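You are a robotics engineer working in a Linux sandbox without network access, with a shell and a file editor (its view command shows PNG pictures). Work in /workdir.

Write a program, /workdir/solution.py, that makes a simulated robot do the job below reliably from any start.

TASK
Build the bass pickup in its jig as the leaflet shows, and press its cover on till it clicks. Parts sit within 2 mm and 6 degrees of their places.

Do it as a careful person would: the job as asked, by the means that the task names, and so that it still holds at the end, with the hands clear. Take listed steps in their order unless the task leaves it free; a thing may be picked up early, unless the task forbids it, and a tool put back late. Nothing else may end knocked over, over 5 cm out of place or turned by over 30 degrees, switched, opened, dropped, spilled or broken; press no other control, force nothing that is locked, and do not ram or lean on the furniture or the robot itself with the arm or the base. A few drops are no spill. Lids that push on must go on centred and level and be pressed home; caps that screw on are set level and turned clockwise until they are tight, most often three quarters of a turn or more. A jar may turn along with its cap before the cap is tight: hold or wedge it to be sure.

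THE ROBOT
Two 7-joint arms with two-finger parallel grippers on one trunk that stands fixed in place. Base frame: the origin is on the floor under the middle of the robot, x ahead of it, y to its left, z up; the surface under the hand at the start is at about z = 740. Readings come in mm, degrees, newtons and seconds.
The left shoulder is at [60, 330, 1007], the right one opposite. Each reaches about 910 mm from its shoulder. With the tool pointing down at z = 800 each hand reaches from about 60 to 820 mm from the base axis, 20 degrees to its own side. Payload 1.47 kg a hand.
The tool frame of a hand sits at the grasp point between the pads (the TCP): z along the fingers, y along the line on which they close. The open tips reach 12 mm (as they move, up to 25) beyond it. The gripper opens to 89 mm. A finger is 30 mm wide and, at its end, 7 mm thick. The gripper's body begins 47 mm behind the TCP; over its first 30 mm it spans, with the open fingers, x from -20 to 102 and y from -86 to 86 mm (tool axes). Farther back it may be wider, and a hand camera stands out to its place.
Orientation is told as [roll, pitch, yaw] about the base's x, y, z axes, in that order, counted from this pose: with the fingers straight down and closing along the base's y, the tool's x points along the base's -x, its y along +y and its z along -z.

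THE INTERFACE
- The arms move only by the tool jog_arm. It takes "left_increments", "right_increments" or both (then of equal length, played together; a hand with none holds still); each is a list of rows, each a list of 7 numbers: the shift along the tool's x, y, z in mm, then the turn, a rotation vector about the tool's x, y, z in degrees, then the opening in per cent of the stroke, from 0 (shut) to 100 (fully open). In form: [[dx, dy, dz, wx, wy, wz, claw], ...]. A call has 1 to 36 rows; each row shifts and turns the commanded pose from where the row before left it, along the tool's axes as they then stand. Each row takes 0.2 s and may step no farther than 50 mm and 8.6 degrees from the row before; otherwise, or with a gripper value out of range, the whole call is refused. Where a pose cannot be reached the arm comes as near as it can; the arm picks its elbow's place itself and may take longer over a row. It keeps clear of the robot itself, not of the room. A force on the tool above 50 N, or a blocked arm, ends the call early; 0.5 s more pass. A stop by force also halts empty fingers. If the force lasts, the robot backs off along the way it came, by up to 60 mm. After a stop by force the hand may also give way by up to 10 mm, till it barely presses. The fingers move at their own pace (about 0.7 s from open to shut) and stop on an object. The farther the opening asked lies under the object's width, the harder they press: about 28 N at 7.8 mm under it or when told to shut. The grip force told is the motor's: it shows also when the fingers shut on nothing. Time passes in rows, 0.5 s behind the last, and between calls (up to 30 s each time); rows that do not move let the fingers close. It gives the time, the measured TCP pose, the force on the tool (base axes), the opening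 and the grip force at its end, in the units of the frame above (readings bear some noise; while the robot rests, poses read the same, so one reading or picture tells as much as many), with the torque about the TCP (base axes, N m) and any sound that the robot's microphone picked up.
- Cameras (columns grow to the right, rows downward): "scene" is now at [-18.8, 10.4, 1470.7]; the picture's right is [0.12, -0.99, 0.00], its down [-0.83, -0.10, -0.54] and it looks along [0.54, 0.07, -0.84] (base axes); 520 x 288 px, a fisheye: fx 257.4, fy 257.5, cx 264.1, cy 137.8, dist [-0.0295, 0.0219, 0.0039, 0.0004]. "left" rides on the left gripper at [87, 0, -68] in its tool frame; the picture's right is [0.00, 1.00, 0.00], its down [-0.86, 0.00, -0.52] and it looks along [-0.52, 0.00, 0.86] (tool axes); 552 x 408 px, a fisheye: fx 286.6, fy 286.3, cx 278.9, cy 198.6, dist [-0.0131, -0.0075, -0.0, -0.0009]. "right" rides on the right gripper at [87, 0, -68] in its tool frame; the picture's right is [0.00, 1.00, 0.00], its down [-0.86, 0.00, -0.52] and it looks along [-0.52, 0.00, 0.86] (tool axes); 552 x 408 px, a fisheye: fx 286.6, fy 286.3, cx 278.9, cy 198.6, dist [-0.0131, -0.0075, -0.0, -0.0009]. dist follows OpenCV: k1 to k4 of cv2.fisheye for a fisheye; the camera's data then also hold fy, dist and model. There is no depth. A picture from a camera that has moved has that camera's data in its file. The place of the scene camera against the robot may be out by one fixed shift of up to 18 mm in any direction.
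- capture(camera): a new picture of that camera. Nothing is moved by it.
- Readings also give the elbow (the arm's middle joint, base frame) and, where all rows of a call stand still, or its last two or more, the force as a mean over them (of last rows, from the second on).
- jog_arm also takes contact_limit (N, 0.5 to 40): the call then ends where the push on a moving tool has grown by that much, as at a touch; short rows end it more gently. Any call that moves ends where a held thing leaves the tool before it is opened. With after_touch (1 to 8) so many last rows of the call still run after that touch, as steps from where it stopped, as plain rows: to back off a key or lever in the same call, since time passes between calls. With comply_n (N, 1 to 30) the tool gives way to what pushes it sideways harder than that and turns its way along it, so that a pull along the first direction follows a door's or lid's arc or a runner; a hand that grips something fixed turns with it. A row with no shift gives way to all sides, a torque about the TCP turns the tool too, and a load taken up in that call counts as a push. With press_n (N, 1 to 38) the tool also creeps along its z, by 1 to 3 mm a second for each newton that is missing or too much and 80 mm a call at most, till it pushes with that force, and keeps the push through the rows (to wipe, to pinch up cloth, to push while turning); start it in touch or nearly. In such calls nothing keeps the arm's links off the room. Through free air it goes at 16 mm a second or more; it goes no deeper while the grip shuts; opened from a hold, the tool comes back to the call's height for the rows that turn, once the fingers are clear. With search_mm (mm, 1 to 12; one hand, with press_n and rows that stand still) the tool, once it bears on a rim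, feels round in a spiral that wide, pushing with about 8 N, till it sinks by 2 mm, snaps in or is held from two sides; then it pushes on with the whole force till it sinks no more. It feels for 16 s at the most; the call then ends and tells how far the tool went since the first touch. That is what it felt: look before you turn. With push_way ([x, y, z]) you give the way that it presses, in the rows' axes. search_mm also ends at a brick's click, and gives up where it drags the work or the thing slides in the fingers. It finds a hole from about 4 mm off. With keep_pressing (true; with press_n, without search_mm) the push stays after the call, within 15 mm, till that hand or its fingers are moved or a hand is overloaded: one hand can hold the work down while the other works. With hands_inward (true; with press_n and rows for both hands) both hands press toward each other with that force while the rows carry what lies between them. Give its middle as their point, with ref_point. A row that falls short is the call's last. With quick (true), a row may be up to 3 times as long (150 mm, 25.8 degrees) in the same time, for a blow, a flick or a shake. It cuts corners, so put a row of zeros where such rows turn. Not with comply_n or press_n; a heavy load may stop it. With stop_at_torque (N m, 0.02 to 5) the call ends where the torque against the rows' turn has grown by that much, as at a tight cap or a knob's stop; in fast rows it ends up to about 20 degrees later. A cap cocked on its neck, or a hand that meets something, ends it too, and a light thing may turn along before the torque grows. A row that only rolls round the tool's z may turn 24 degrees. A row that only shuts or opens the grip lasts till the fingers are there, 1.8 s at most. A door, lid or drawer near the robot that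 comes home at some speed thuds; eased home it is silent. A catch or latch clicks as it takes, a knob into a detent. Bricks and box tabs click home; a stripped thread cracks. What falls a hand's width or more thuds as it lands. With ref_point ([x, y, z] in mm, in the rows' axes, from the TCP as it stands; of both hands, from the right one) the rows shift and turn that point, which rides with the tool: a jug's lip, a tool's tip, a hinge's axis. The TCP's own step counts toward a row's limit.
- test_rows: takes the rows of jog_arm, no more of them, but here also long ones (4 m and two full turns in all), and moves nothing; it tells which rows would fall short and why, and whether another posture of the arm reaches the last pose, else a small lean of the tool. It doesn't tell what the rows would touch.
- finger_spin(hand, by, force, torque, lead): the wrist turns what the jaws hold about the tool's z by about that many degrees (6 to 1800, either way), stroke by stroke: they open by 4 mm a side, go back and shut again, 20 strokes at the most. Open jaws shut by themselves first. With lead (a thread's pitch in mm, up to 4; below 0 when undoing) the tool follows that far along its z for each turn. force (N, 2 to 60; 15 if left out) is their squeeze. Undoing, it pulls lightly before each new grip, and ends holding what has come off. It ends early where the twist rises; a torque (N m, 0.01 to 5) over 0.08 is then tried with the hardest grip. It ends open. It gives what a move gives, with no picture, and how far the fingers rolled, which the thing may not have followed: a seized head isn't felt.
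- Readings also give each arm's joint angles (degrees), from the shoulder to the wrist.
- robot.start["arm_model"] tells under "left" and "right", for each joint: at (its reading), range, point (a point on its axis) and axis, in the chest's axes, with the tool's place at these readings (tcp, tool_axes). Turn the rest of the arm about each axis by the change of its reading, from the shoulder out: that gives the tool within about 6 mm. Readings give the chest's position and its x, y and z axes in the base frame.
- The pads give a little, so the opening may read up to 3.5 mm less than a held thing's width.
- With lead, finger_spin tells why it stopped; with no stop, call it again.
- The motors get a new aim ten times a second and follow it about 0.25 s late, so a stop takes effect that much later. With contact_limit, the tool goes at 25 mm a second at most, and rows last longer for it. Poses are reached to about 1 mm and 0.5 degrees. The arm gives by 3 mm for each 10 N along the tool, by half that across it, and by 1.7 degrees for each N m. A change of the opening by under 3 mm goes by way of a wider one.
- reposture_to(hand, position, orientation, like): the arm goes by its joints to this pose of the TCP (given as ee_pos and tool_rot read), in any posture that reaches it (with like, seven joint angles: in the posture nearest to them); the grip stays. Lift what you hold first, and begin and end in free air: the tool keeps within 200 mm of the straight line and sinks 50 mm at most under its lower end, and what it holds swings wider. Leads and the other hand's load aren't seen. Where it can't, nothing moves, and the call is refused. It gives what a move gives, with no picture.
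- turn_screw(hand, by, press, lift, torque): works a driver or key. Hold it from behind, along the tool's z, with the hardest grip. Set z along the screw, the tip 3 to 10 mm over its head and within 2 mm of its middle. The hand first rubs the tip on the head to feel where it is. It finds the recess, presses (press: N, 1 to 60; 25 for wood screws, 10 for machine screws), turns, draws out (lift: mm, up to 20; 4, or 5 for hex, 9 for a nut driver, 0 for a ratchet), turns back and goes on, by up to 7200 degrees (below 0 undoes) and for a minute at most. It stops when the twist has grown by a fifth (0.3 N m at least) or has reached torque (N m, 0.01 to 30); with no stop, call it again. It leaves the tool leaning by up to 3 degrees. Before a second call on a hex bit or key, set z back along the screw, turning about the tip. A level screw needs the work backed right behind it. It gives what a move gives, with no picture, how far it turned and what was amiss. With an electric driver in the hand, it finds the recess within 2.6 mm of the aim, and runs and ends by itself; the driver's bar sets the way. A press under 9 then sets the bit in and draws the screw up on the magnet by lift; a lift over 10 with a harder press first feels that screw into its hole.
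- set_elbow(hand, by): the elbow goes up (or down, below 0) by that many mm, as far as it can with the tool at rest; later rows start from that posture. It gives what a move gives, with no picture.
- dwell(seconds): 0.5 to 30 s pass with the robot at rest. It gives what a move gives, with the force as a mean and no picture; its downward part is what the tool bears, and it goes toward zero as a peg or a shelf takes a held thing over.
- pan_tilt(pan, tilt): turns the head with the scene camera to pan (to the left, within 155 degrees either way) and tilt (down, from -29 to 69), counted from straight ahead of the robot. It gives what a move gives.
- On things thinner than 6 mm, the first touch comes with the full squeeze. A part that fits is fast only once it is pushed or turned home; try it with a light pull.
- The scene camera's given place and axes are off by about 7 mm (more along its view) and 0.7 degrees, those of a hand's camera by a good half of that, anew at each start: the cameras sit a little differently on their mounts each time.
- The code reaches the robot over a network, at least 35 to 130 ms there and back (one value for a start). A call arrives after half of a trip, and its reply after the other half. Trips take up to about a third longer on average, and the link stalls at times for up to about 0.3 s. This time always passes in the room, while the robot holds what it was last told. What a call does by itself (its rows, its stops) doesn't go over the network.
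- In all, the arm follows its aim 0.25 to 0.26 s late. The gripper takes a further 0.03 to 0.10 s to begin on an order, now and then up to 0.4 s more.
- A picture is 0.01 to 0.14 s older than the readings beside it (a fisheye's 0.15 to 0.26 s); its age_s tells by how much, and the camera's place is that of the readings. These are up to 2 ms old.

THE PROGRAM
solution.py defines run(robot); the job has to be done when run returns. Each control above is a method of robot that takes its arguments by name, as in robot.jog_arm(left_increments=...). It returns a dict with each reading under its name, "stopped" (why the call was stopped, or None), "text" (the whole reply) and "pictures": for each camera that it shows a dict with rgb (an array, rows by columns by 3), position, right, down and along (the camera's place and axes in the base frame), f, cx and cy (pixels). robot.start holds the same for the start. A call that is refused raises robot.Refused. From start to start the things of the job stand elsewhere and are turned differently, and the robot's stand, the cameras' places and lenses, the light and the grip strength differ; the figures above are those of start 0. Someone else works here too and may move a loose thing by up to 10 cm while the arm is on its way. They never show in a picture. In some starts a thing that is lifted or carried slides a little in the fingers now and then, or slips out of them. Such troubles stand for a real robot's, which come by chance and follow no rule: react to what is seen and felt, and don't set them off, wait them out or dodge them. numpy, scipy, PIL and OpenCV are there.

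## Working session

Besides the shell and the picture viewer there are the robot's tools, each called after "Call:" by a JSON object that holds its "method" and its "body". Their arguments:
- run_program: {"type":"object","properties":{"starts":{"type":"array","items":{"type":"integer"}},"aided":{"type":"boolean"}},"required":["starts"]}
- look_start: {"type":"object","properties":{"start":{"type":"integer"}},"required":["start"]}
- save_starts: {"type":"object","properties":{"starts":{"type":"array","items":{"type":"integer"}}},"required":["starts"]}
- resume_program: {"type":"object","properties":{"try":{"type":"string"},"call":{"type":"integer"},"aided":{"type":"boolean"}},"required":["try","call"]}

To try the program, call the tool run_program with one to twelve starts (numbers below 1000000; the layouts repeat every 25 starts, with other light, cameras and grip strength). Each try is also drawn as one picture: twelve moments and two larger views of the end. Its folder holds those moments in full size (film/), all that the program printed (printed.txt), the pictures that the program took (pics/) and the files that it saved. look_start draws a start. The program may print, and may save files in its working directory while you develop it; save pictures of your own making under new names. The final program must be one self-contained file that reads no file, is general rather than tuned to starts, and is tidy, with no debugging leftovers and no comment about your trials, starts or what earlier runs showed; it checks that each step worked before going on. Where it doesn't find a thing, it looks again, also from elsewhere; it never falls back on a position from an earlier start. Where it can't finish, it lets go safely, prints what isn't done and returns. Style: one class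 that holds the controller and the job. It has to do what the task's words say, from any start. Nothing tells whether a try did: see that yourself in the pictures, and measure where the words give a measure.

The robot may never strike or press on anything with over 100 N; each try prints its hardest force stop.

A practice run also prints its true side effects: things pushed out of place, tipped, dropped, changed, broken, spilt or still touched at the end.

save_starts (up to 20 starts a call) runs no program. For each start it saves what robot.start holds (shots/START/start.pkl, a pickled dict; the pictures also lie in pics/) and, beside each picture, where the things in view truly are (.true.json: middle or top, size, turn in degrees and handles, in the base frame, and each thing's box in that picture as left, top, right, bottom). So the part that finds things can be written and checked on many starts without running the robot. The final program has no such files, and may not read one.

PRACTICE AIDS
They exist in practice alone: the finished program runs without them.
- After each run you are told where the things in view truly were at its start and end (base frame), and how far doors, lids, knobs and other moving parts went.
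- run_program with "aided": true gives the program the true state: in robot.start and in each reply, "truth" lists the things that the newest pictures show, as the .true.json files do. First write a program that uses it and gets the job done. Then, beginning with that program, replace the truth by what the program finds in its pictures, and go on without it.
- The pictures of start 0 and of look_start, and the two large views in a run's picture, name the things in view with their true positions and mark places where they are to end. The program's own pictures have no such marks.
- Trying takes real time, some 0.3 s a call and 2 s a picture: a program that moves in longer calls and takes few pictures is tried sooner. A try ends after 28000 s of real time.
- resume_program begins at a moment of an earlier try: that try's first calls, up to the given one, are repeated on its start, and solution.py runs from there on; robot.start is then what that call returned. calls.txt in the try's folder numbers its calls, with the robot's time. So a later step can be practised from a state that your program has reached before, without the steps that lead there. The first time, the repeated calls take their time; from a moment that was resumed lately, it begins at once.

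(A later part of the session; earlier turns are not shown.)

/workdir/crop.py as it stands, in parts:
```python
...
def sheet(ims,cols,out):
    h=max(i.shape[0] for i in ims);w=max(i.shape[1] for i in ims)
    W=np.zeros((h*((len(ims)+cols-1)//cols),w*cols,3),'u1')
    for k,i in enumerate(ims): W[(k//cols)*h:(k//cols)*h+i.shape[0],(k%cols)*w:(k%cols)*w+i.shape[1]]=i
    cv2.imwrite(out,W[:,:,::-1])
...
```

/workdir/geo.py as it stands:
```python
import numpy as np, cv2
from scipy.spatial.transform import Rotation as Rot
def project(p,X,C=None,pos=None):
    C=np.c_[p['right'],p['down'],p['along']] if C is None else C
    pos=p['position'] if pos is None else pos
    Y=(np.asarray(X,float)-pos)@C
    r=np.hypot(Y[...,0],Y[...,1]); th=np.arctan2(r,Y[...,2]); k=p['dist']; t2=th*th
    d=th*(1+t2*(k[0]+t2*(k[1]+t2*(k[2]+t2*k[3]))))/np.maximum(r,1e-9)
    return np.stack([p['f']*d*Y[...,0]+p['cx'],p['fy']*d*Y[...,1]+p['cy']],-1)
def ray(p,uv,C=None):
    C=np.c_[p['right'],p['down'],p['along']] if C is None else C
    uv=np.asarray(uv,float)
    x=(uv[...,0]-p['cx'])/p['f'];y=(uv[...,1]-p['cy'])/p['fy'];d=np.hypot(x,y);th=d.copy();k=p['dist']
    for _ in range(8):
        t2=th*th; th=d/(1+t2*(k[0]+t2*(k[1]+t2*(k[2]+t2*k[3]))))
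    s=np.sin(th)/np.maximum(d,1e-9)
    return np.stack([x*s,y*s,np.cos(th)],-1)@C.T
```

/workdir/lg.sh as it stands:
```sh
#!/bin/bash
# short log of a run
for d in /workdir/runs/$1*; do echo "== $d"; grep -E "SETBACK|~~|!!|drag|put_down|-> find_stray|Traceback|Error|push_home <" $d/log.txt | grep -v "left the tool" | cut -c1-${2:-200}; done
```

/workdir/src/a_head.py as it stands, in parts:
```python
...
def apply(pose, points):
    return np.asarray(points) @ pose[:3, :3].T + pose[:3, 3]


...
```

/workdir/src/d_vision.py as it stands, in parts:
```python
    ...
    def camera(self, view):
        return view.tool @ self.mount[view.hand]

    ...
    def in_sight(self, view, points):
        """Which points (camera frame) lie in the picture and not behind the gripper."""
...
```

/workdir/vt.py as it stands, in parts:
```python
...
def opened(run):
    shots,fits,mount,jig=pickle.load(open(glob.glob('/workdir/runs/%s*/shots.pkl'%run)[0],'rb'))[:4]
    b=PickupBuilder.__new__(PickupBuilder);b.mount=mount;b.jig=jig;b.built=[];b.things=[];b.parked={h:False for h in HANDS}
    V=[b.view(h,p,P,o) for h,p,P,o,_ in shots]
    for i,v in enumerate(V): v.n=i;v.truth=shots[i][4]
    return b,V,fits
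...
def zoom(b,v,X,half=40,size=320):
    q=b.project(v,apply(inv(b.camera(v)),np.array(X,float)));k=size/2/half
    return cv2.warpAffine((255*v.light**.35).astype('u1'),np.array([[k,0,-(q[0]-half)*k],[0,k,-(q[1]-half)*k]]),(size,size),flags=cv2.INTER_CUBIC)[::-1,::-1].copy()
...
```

```bash
cd /workdir; ./lg.sh 026 190 | grep -v SLID
```

```text
== /workdir/runs/026_start25
 147.3   ~~ INJECT baseplate row 3 [604.6 205.2 803.5]
 149.5   ~~ NEW pickup baseplate [600.00, 215.00, 751.00] -124.00 0 jog_arm [604.2 205.6 811. ]
 149.5 SETBACK in insert the baseplate slipped out of the fingers
 258.6   ~~ INJECT bar row 2 [674.7  61.4 794.9]
 261.0 SETBACK in insert the bar slipped out of the fingers
 366.3  -> find_stray [<kind=bar pose=[674.09  59.99 761.47  10.54   0.44  90.02] astray=True>]
 366.3 push_home <kind=bar pose=[674.09  59.99 761.47  10.54   0.44  90.02] astray=True> [-0.38 -0.29  2.    0.    0.    0.33]
 462.5   ~~ INJECT coil row 3 [686.1  60.4 813.8]
 464.4 SETBACK in insert the coil slipped out of the fingers
 564.6  -> find_stray [<kind=coil pose=[686.71  59.81 767.45   1.47  -0.04  89.82] astray=True>]
 564.6 push_home <kind=coil pose=[686.71  59.81 767.45   1.47  -0.04  89.82] astray=True> [-0.45 11.21  8.    0.    0.    0.33]
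 613.2 drag <kind=coil pose=[602.32  35.88 740.24   0.     0.    84.66] astray=False> [ -0.31 -11.79   8.     0.     0.     0.33]
 638.2   ~~ NEW wound coil [576.00, 14.00, 746.00] -95.00 0 jog_arm [570.9  13.8 777.4]
 639.5   ~~ NEW wound coil [574.00, 12.00, 746.00] -96.00 0 jog_arm [569.1  13.1 781.6]
 694.9   ~~ INJECT coil row 0 [619.1  45.3 827.7]
 697.1   ~~ NEW wound coil [591.00, 40.00, 746.00] -102.00 180 jog_arm [618.8  44.5 835.3]
 697.1 SETBACK in insert the coil slipped out of the fingers
 769.2   ~~ NEW wound coil [663.00, 60.00, 773.00] -90.00 180 jog_arm [663.6  41.3 804.9]
 796.2   ~~ NEW pole piece [608.00, 182.00, 745.00] 121.00 90 jog_arm [633.3 144.  836.4]
 796.2   ~~ INJECT pole row 3 [633.3 144.  836.4]
 798.1 SETBACK in insert the pole slipped out of the fingers
1055.7  -> find_stray [<kind=fallen pole pose=[606.49 183.11 740.26   0.     0.    30.31] astray=True>]
1082.7   ~~ NEW pole piece [606.00, 184.00, 745.00] 119.00 91 jog_arm [606.  183.5 766.4]
1083.8 put_down [-27.97  10.84   2.     0.     0.     0.  ]
1096.4   ~~ NEW pole piece [502.00, 0.00, 745.00] 135.00 90 jog_arm [500.9   1.1 766.3]
1110.3 SETBACK in take the fallen pole is no longer where it was
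1327.2  -> find_stray [<kind=fallen pole pose=[319.42 220.56 780.5    0.     0.    89.74] astray=True>]
1344.2 SETBACK in take the fallen pole is no longer where it was
1357.7   !! jog_arm None None [[right hand out of reach, approached as far as the arm can, row 3 (row 3: the arm is stretched; short by 7.0 mm and 1.0 degrees)]] [right, [696.90, -125.50, 90
1357.7 SETBACK in survey right hand out of reach, approached as far as the arm can
1369.5   !! jog_arm None None [[right hand out of reach, approached as far as the arm can, row 3 (row 3: the arm is stretched; short by 8.0 mm and 1.0 degrees)]] [right, [697.60, -126.50, 90
1369.5 SETBACK in survey right hand out of reach, approached as far as the arm can
1381.2   !! jog_arm None None [[right hand out of reach, approached as far as the arm can, row 3 (row 3: the arm is stretched; short by 10.0 mm and 1.0 degrees)]] [right, [698.10, -130.70, 9
1381.2 SETBACK in survey right hand out of reach, approached as far as the arm can
1392.8   !! jog_arm None None [[right hand out of reach, approached as far as the arm can, row 3 (row 3: the arm is stretched; short by 9.0 mm and 1.0 degrees)]] [right, [698.40, -128.30, 89
1392.8 SETBACK in survey right hand out of reach, approached as far as the arm can
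1404.6   !! jog_arm None None [[right hand out of reach, approached as far as the arm can, row 3 (row 3: the arm is stretched; short by 8.0 mm and 1.0 degrees)]] [right, [698.50, -126.90, 90
1404.6 SETBACK in survey right hand out of reach, approached as far as the arm can
1416.3   !! jog_arm None None [[right hand out of reach, approached as far as the arm can, row 3 (row 3: the arm is stretched; short by 8.0 mm and 1.0 degrees)]] [right, [697.60, -127.00, 90
1416.3 SETBACK in survey right hand out of reach, approached as far as the arm can
1428.4   !! jog_arm None None [[right hand out of reach, approached as far as the arm can, row 3 (row 3: the arm is stretched; short by 11.0 mm and 1.0 degrees)]] [right, [697.40, -129.20, 9
1428.4 SETBACK in survey right hand out of reach, approached as far as the arm can
1440.0   !! jog_arm None None [[right hand out of reach, approached as far as the arm can, row 3 (row 3: the arm is stretched; short by 10.0 mm and 1.0 degrees)]] [right, [698.70, -130.10, 8
1440.0 SETBACK in survey right hand out of reach, approached as far as the arm can
== /workdir/runs/026_start26
 156.9   ~~ INJECT baseplate row 0 [675.6 -49.2 798.2]
 159.1 SETBACK in insert the baseplate slipped out of the fingers
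 268.7  -> find_stray [<kind=baseplate pose=[674.94 -39.68 759.17   0.31  -0.04  89.55] astray=True>]
 268.7 push_home <kind=baseplate pose=[674.94 -39.68 759.17   0.31  -0.04  89.55] astray=True> [0. 0. 0. 0. 0. 0.]
 349.4   ~~ INJECT bar row 2 [675.1 -40.2 793.2]
 351.5 SETBACK in insert the bar slipped out of the fingers
 463.5  -> find_stray [<kind=bar pose=[673.76 -40.36 760.93  12.57  -0.44  89.73] astray=True>]
 463.5 push_home <kind=bar pose=[673.76 -40.36 760.93  12.57  -0.44  89.73] astray=True> [ 0.25 -0.16  2.    0.    0.    0.04]
 562.5   ~~ INJECT coil row 3 [635.5  44.6 827.1]
 564.5   ~~ NEW wound coil [620.00, 79.00, 751.00] -30.00 90 jog_arm [635.7  44.7 835.1]
 564.5 SETBACK in insert the coil slipped out of the fingers
 874.5  -> find_stray [<kind=coil pose=[661.61 -46.69 756.15  -2.55   1.41  88.81] astray=True>]
 874.5 push_home <kind=coil pose=[661.61 -46.69 756.15  -2.55   1.41  88.81] astray=True> [  0.26 -11.66   8.     0.     0.     0.04]
 898.2 SETBACK in slide the coil is no longer where it was
 898.2 SETBACK in push_home the coil is no longer where it was
1055.8  -> find_stray [<kind=coil pose=[662.54 -47.6  757.6   -8.11   1.88  88.8 ] astray=True>]
1055.8 push_home <kind=coil pose=[662.54 -47.6  757.6   -8.11   1.88  88.8 ] astray=True> [  0.26 -11.66   8.     0.     0.     0.04]
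1079.2 SETBACK in slide the coil is no longer where it was
1079.2 SETBACK in push_home the coil is no longer where it was
1236.1  -> find_stray [<kind=coil pose=[642.67 -47.98 757.57  23.68  -0.2   89.81] astray=True>]
1236.1 push_home <kind=coil pose=[642.67 -47.98 757.57  23.68  -0.2   89.81] astray=True> [  0.26 -11.66   8.     0.     0.     0.04]
1258.9 SETBACK in slide the coil is no longer where it was
1258.9 SETBACK in push_home the coil is no longer where it was
1464.4  -> find_stray [<kind=coil pose=[667.3  -40.84 759.32 -44.25  -2.67  87.88] astray=True>]
1464.4 push_home <kind=coil pose=[667.3  -40.84 759.32 -44.25  -2.67  87.88] astray=True> [  0.26 -11.66   8.     0.     0.     0.04]
1493.9 SETBACK in slide the coil is no longer where it was
1493.9 SETBACK in push_home the coil is no longer where it was
1653.6  -> find_stray [<kind=coil pose=[659.38 -41.12 754.95   7.58   5.35  84.26] astray=True>]
1653.6 push_home <kind=coil pose=[659.38 -41.12 754.95   7.58   5.35  84.26] astray=True> [  0.26 -11.66   8.     0.     0.     0.04]
1683.3 SETBACK in slide the coil is no longer where it was
1683.3 SETBACK in push_home the coil is no longer where it was
1842.7  -> find_stray []
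== /workdir/runs/026_start27
 157.1   ~~ INJECT baseplate row 11 [526.6 122.7 802.5]
 159.3   ~~ NEW pickup baseplate [478.00, 143.00, 762.00] 169.00 15 jog_arm [526.2 123.5 810.6]
 159.3 SETBACK in insert the baseplate slipped out of the fingers
 269.9  -> find_stray [<kind=baseplate pose=[479.7  142.58 751.46   0.01  14.46 169.18] astray=True>]
 368.9   ~~ INJECT bar row 0 [575.6  60.4 794.2]
 371.0 SETBACK in insert the bar slipped out of the fingers
 484.4  -> find_stray [<kind=bar pose=[576.92  59.24 762.06 -27.53  -0.51  89.5 ] astray=True>]
 484.4 push_home <kind=bar pose=[576.92  59.24 762.06 -27.53  -0.51  89.5 ] astray=True> [-0.09 -0.12  2.    0.    0.   -0.04]
 561.9 SETBACK in inspect the bar does not sit in its seat
 674.5  -> find_stray [<kind=bar pose=[573.68  59.95 761.19   9.46   0.27  90.02] astray=True>]
 674.5 push_home <kind=bar pose=[573.68  59.95 761.19   9.46   0.27  90.02] astray=True> [-0.09 -0.12  2.    0.    0.   -0.04]
 779.8   ~~ INJECT coil row 2 [615.2 262.2 809.4]
 781.9   ~~ NEW wound coil [625.00, 260.00, 746.00] 20.00 0 jog_arm [614.7 262.4 817. ]
 781.9 SETBACK in insert the coil slipped out of the fingers
 894.9   ~~ INJECT coil row 1 [626.7 187.4 827.2]
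 897.1   ~~ NEW wound coil [699.00, 136.00, 746.00] 42.00 180 jog_arm [626.4 187.4 835. ]
 897.1 SETBACK in insert the coil slipped out of the fingers
 932.3 drag <kind=coil pose=[698.69 136.02 739.94   0.     0.    42.05] astray=False> [ -0.1  -11.62   8.     0.     0.    -0.04]
 954.5   ~~ NEW wound coil [701.00, 135.00, 746.00] 42.00 180 jog_arm [700.6 136.3 781.3]
 961.0   ~~ NEW wound coil [664.00, 168.00, 746.00] 42.00 180 jog_arm [663.  169.3 781.4]
 962.5   ~~ NEW wound coil [660.00, 169.00, 746.00] 42.00 180 jog_arm [659.3 170.2 781.4]
1037.2   ~~ NEW wound coil [563.00, 60.00, 773.00] 90.00 180 jog_arm [563.9  59.2 805.8]
1064.1   ~~ INJECT pole row 1 [460.  131.7 835.6]
1066.6   ~~ NEW pole piece [395.00, 141.00, 752.00] -92.00 0 jog_arm [460.2 131.5 844.1]
1066.6 SETBACK in insert the pole slipped out of the fingers
1166.9   ~~ INJECT pole row 1 [583.7  16.1 831.9]
1169.0   ~~ NEW pole piece [583.00, 6.00, 768.00] -10.00 96 jog_arm [584.4  15.5 839.3]
1169.0 SETBACK in insert the pole slipped out of the fingers
1400.3  -> find_stray [<kind=fallen pole pose=[596.99  57.92 787.16   0.     0.    90.06] astray=True>]
1417.5 SETBACK in take the fallen pole is no longer where it was
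1690.7  -> find_stray [<kind=pole pose=[ 304.95 -111.99  786.16    0.      0.      0.  ] astray=True>]
1715.6 SETBACK in take the fingers missed the pole
1988.2  -> find_stray [<kind=fallen pole pose=[224.65 -43.13 780.02  -0.     0.    88.66] astray=True>]
2006.0 SETBACK in take the fallen pole is no longer where it was
2235.3  -> find_stray [<kind=fallen pole pose=[230.46  59.79 783.99   0.     0.     0.11] astray=True>]
2250.1 SETBACK in take the fallen pole is no longer where it was
2517.1  -> find_stray [<kind=fallen pole pose=[586.86   1.66 783.73  -0.     0.01  83.04] astray=True>]
2534.3 SETBACK in take the fallen pole is no longer where it was
2799.2  -> find_stray [<kind=fallen pole pose=[599.72  28.72 790.74   0.    -0.    89.52] astray=True>]
2814.2 SETBACK in take the fallen pole is no longer where it was
3083.0  -> find_stray [<kind=fallen pole pose=[573.27  78.75 783.77  -0.     0.    89.25] astray=True>]
== /workdir/runs/026_start29
 150.9   ~~ INJECT baseplate row 7 [601.8  74.7 803.7]
 153.2   ~~ NEW pickup baseplate [565.00, 93.00, 751.00] 129.00 0 jog_arm [601.4  75.  810.3]
 153.2 SETBACK in insert the baseplate slipped out of the fingers
 252.4   ~~ INJECT bar row 0 [518.1 -25.5 817.5]
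 254.4 SETBACK in insert the bar slipped out of the fingers
 317.4  -> find_stray [<kind=bar pose=[516.47 -22.84 753.84   4.99   0.3   83.98] astray=True>]
 411.8   ~~ INJECT coil row 1 [687.5  12.2 816.4]
 413.8   ~~ NEW wound coil [706.00, 6.00, 771.00] 90.00 16 jog_arm [688.2  12.4 824.8]
 413.8 SETBACK in insert the coil slipped out of the fingers
 518.3  -> find_stray [<kind=coil pose=[704.94   6.19 765.15  13.69  -0.44  90.19] astray=True>]
 518.3 push_home <kind=coil pose=[704.94   6.19 765.15  13.69  -0.44  90.19] astray=True> [ 0.43 11.28  8.    0.    0.   -0.14]
 561.3   ~~ NEW wound coil [708.00, 7.00, 771.00] 90.00 14 jog_arm [717.5  11.1 804.5]
 568.4   ~~ NEW wound coil [697.00, 10.00, 774.00] 91.00 4 jog_arm [696.6  12.8 806.3]
 569.8   ~~ NEW wound coil [704.00, 10.00, 772.00] 90.00 19 jog_arm [697.3  13.5 810.8]
 596.5 SETBACK in inspect the coil does not sit in its seat
 704.4  -> find_stray [<kind=coil pose=[701.88   9.94 765.99  18.96  -0.3   90.  ] astray=True>]
 704.4 push_home <kind=coil pose=[701.88   9.94 765.99  18.96  -0.3   90.  ] astray=True> [ 0.43 11.28  8.    0.    0.   -0.14]
 787.9 SETBACK in inspect the coil does not sit in its seat
 891.9  -> find_stray [<kind=coil pose=[701.49  10.91 766.37  19.67  -0.28  90.21] astray=True>]
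 891.9 push_home <kind=coil pose=[701.49  10.91 766.37  19.67  -0.28  90.21] astray=True> [ 0.43 11.28  8.    0.    0.   -0.14]
 974.8 SETBACK in inspect the coil does not sit in its seat
1082.4  -> find_stray [<kind=coil pose=[700.69  10.82 766.22  18.58  -0.18  89.95] astray=True>]
1082.4 push_home <kind=coil pose=[700.69  10.82 766.22  18.58  -0.18  89.95] astray=True> [ 0.43 11.28  8.    0.    0.   -0.14]
1127.8   ~~ NEW wound coil [704.00, 12.00, 771.00] 90.00 18 jog_arm [713.1  15.4 805.5]
1163.6 SETBACK in inspect the coil does not sit in its seat
1268.2  -> find_stray [<kind=coil pose=[700.58  11.07 766.18  20.69  -0.61  90.02] astray=True>]
1268.2 push_home <kind=coil pose=[700.58  11.07 766.18  20.69  -0.61  90.02] astray=True> [ 0.43 11.28  8.    0.    0.   -0.14]
1313.9   ~~ NEW wound coil [706.00, 11.00, 771.00] 90.00 17 jog_arm [713.6  16.6 805.8]
1348.8 SETBACK in inspect the coil does not sit in its seat
1457.7  -> find_stray [<kind=coil pose=[702.    11.24 766.11  16.61  -0.36  90.13] astray=True>]
1457.7 push_home <kind=coil pose=[702.    11.24 766.11  16.61  -0.36  90.13] astray=True> [ 0.43 11.28  8.    0.    0.   -0.14]
1537.5 SETBACK in inspect the coil does not sit in its seat
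1645.7  -> find_stray [<kind=coil pose=[703.65  11.46 765.6   14.42  -0.13  90.22] astray=True>]
== /workdir/runs/026_start30
 145.4   ~~ INJECT baseplate row 16 [578.9 122.3 801.9]
 148.0   ~~ NEW pickup baseplate [561.00, 141.00, 771.00] -30.00 5 jog_arm [579.  122.6 810.1]
 148.0 SETBACK in insert the baseplate slipped out of the fingers
 252.8  -> find_stray [<kind=baseplate pose=[561.54 140.45 760.83   0.14   8.95 149.79] astray=True>]
 349.1   ~~ INJECT bar row 0 [624.3  60.  794.5]
 351.0 SETBACK in insert the bar slipped out of the fingers
 455.5  -> find_stray [<kind=bar pose=[623.87  59.9  761.16   8.81  -0.01  90.19] astray=True>]
 455.5 push_home <kind=bar pose=[623.87  59.9  761.16   8.81  -0.01  90.19] astray=True> [ 0.16 -0.48  2.    0.    0.    0.02]
 529.2   ~~ INJECT coil row 17 [637.7  60.9 828. ]
 531.2 SETBACK in insert the coil slipped out of the fingers
 630.0  -> find_stray [<kind=coil pose=[636.    60.39 767.51   1.06  -0.23  89.79] astray=True>]
 630.0 push_home <kind=coil pose=[636.    60.39 767.51   1.06  -0.23  89.79] astray=True> [ 0.15 11.02  8.    0.    0.    0.02]
 682.9 drag <kind=coil pose=[545.94   7.58 740.23   0.     0.   100.96] astray=False> [  0.16 -11.98   8.     0.     0.     0.02]
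 706.2   ~~ NEW wound coil [528.00, 7.00, 746.00] 101.00 0 jog_arm [527.8   6.4 777.4]
 767.8   ~~ INJECT coil row 0 [612.1  60.  814.4]
 770.0 SETBACK in insert the coil slipped out of the fingers
 868.5  -> find_stray [<kind=coil pose=[613.24  60.42 767.4    1.24  -0.22  90.08] astray=True>]
 868.5 push_home <kind=coil pose=[613.24  60.42 767.4    1.24  -0.22  90.08] astray=True> [  0.16 -11.98   8.     0.     0.     0.02]
 945.1   ~~ INJECT pole row 5 [595.3  69.2 833.5]
 947.0   ~~ NEW pole piece [554.00, 57.00, 745.00] -154.00 90 jog_arm [594.5  69.4 841.7]
 947.0 SETBACK in insert the pole slipped out of the fingers
1195.5  -> find_stray [<kind=fallen pole pose=[649.66  45.13 773.75  -0.01   0.    90.19] astray=True>]
1195.5 drag <kind=fallen pole pose=[649.66  45.13 773.75  -0.01   0.    90.19] astray=True> [-28.95  10.54   2.     0.     0.     0.  ]
1218.1 SETBACK in slide the fallen pole is no longer where it was
1218.1 SETBACK in drag the fallen pole is no longer where it was
1308.4  -> find_stray [<kind=fallen pole pose=[600.12 -67.41 747.61  -0.     0.    89.95] astray=True>]
1308.4 drag <kind=fallen pole pose=[600.12 -67.41 747.61  -0.     0.    89.95] astray=True> [-28.95  10.54   2.     0.     0.     0.  ]
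1308.4 SETBACK in drag the fallen pole is out of the fingers' reach
1568.9  -> find_stray [<kind=fallen pole pose=[552.57  56.16 740.18   0.     0.   116.52] astray=True>]
1595.0 put_down [-28.95  10.54   2.     0.     0.     0.  ]
1610.1   ~~ NEW pole piece [525.00, -30.00, 745.00] -45.00 90 jog_arm [533.4 -38.2 767.1]
1656.8 SETBACK in take the fallen pole is no longer where it was
1911.5  -> find_stray [<kind=fallen pole pose=[517.69 -27.93 746.76   0.     0.01  44.54] astray=True>]
1930.7 SETBACK in take the fallen pole is no longer where it was
2078.9  -> find_stray [<kind=fallen pole pose=[525.77 -27.66 740.18   0.     0.    44.99] astray=True>]
2107.6 put_down [-9.95 10.58  2.    0.    0.    0.  ]
2122.7   ~~ NEW pole piece [526.00, 0.00, 752.00] 4.00 0 jog_arm [519.5  20.8 771.8]
2148.0   ~~ INJECT pole row 0 [635.5  33.3 830.9]
2150.0   ~~ NEW pole piece [638.00, -2.00, 767.00] 0.00 90 jog_arm [637.   33.4 838.9]
2150.0 SETBACK in insert the pole slipped out of the fingers
2298.8  -> find_stray [<kind=fallen pole pose=[640.01  -2.99 758.17   0.    -0.    90.76] astray=True>]
2298.8 drag <kind=fallen pole pose=[640.01  -2.99 758.17   0.    -0.    90.76] astray=True> [-9.95 10.58  2.    0.    0.    0.  ]
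2323.1 SETBACK in slide the fallen pole is no longer where it was
2323.1 SETBACK in drag the fallen pole is no longer where it was
2573.4  -> find_stray [<kind=fallen pole pose=[638.3  -29.35 740.18   0.     0.    89.8 ] astray=True>]
2588.1 SETBACK in take the fallen pole is no longer where it was
2841.7  -> find_stray [<kind=fallen pole pose=[640.13  -2.94 757.44   0.    -0.    91.11] astray=True>]
2841.7 drag <kind=fallen pole pose=[640.13  -2.94 757.44   0.    -0.    91.11] astray=True> [-9.95 10.58  2.    0.    0.    0.  ]
2866.8 SETBACK in slide the fallen pole is no longer where it was
2866.8 SETBACK in drag the fallen pole is no longer where it was
3013.4  -> find_stray [<kind=fallen pole pose=[640.06  -2.68 757.03   0.    -0.    91.24] astray=True>]
== /workdir/runs/026_start31
 144.9   ~~ INJECT baseplate row 1 [617.6 111.4 801.9]
 147.5   ~~ NEW pickup baseplate [616.00, 126.00, 751.00] -14.00 0 jog_arm [617.  111.9 810.1]
 147.5 SETBACK in insert the baseplate slipped out of the fingers
 248.8   ~~ INJECT bar row 1 [625.2  10.  800.9]
 250.8 SETBACK in insert the bar slipped out of the fingers
 356.8  -> find_stray [<kind=bar pose=[626.4   10.34 761.51 -24.04  -0.45  89.58] astray=True>]
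 356.8 push_home <kind=bar pose=[626.4   10.34 761.51 -24.04  -0.45  89.58] astray=True> [-0.41  0.21  2.    0.    0.   -0.17]
 434.9 SETBACK in inspect the bar does not sit in its seat
 547.0  -> find_stray [<kind=bar pose=[623.64   9.19 761.12  12.09  -0.22  89.94] astray=True>]
 547.0 push_home <kind=bar pose=[623.64   9.19 761.12  12.09  -0.22  89.94] astray=True> [-0.41  0.21  2.    0.    0.   -0.17]
 626.0 SETBACK in inspect the bar does not sit in its seat
 735.8  -> find_stray [<kind=bar pose=[625.69   8.92 761.77 -21.82   0.05  89.99] astray=True>]
 735.8 push_home <kind=bar pose=[625.69   8.92 761.77 -21.82   0.05  89.99] astray=True> [-0.41  0.21  2.    0.    0.   -0.17]
 809.3 SETBACK in inspect the bar does not sit in its seat
 917.4  -> find_stray [<kind=bar pose=[623.34   9.3  761.81  29.17  -0.42  90.04] astray=True>]
 917.4 push_home <kind=bar pose=[623.34   9.3  761.81  29.17  -0.42  90.04] astray=True> [-0.41  0.21  2.    0.    0.   -0.17]
 997.2 SETBACK in inspect the bar does not sit in its seat
1107.2  -> find_stray [<kind=bar pose=[623.66   9.36 760.91  10.85   0.35  89.95] astray=True>]
1107.2 push_home <kind=bar pose=[623.66   9.36 760.91  10.85   0.35  89.95] astray=True> [-0.41  0.21  2.    0.    0.   -0.17]
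1139.0 SETBACK in slide the bar is no longer where it was
1139.0 SETBACK in push_home the bar is no longer where it was
1245.0  -> find_stray [<kind=bar pose=[625.49   8.94 761.46 -21.54  -0.3   89.83] astray=True>]
1245.0 push_home <kind=bar pose=[625.49   8.94 761.46 -21.54  -0.3   89.83] astray=True> [-0.41  0.21  2.    0.    0.   -0.17]
1324.0 SETBACK in inspect the bar does not sit in its seat
1436.0  -> find_stray [<kind=bar pose=[622.95   9.25 762.33  31.59  -0.56  89.89] astray=True>]
```

```bash
cd /workdir; cat > t2.py <<'EOF'
from vt import *
ims=[]
for run,X,nm in (('026_start25',(608,182,745),'pole piece'),('026_start27',(583,6,768),'pole piece'),('026_start30',(554,57,745),'pole piece'),('026_start30',(638,-2,767),'pole piece')):
    b,V,F=opened(run)
    S=[v for v in V if any(t['name']==nm and norm(np.subtract(t['centre'],X))<2.5 and t['tilt']>45 for t in v.truth) and b.in_sight(v,apply(inv(b.camera(v)),np.array(X,float)))]
    S.sort(key=lambda v:norm(b.camera(v)[:3,3]-X));out=[]
    for v in S:
        if all(norm(b.camera(v)[:3,3]-b.camera(u)[:3,3])>25 for u in out): out.append(v)
    out=out[:4]+[v for v in out if b.camera(v)[2,3]>990][:2]
    print(run,[(v.n,int(norm(b.camera(v)[:3,3]-X))) for v in out])
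    ims+=[zoom(b,v,X,287*26/norm(b.camera(v)[:3,3]-X),240) for v in out]+[np.zeros((240,240,3),'u1')]*(6-len(out))
sheet(ims,6,'v/a.png')
EOF
grep -n "def sheet" -A6 crop.py; python3 t2.py
```

```text
16:def sheet(ims,cols,out):
17-    h=max(i.shape[0] for i in ims);w=max(i.shape[1] for i in ims)
18-    W=np.zeros((h*((len(ims)+cols-1)//cols),w*cols,3),'u1')
19-    for k,i in enumerate(ims): W[(k//cols)*h:(k//cols)*h+i.shape[0],(k%cols)*w:(k%cols)*w+i.shape[1]]=i
20-    cv2.imwrite(out,W[:,:,::-1])
21-def load(f): return {s[0]:s for s in pickle.load(open(f,'rb'))}
22-def ortho(p,he,c,yaw,w,h,res=0.15,gain=1.,grid=10):
026_start25 [(144, 140), (135, 173), (134, 176), (128, 176), (112, 260), (127, 269)]
026_start27 [(180, 133), (365, 136), (329, 140), (298, 143), (310, 238), (261, 246)]
026_start30 [(214, 155), (157, 166), (212, 172), (148, 174), (186, 264), (163, 272)]
026_start30 [(358, 136), (297, 144), (351, 147), (296, 150), (342, 238), (294, 245)]
```

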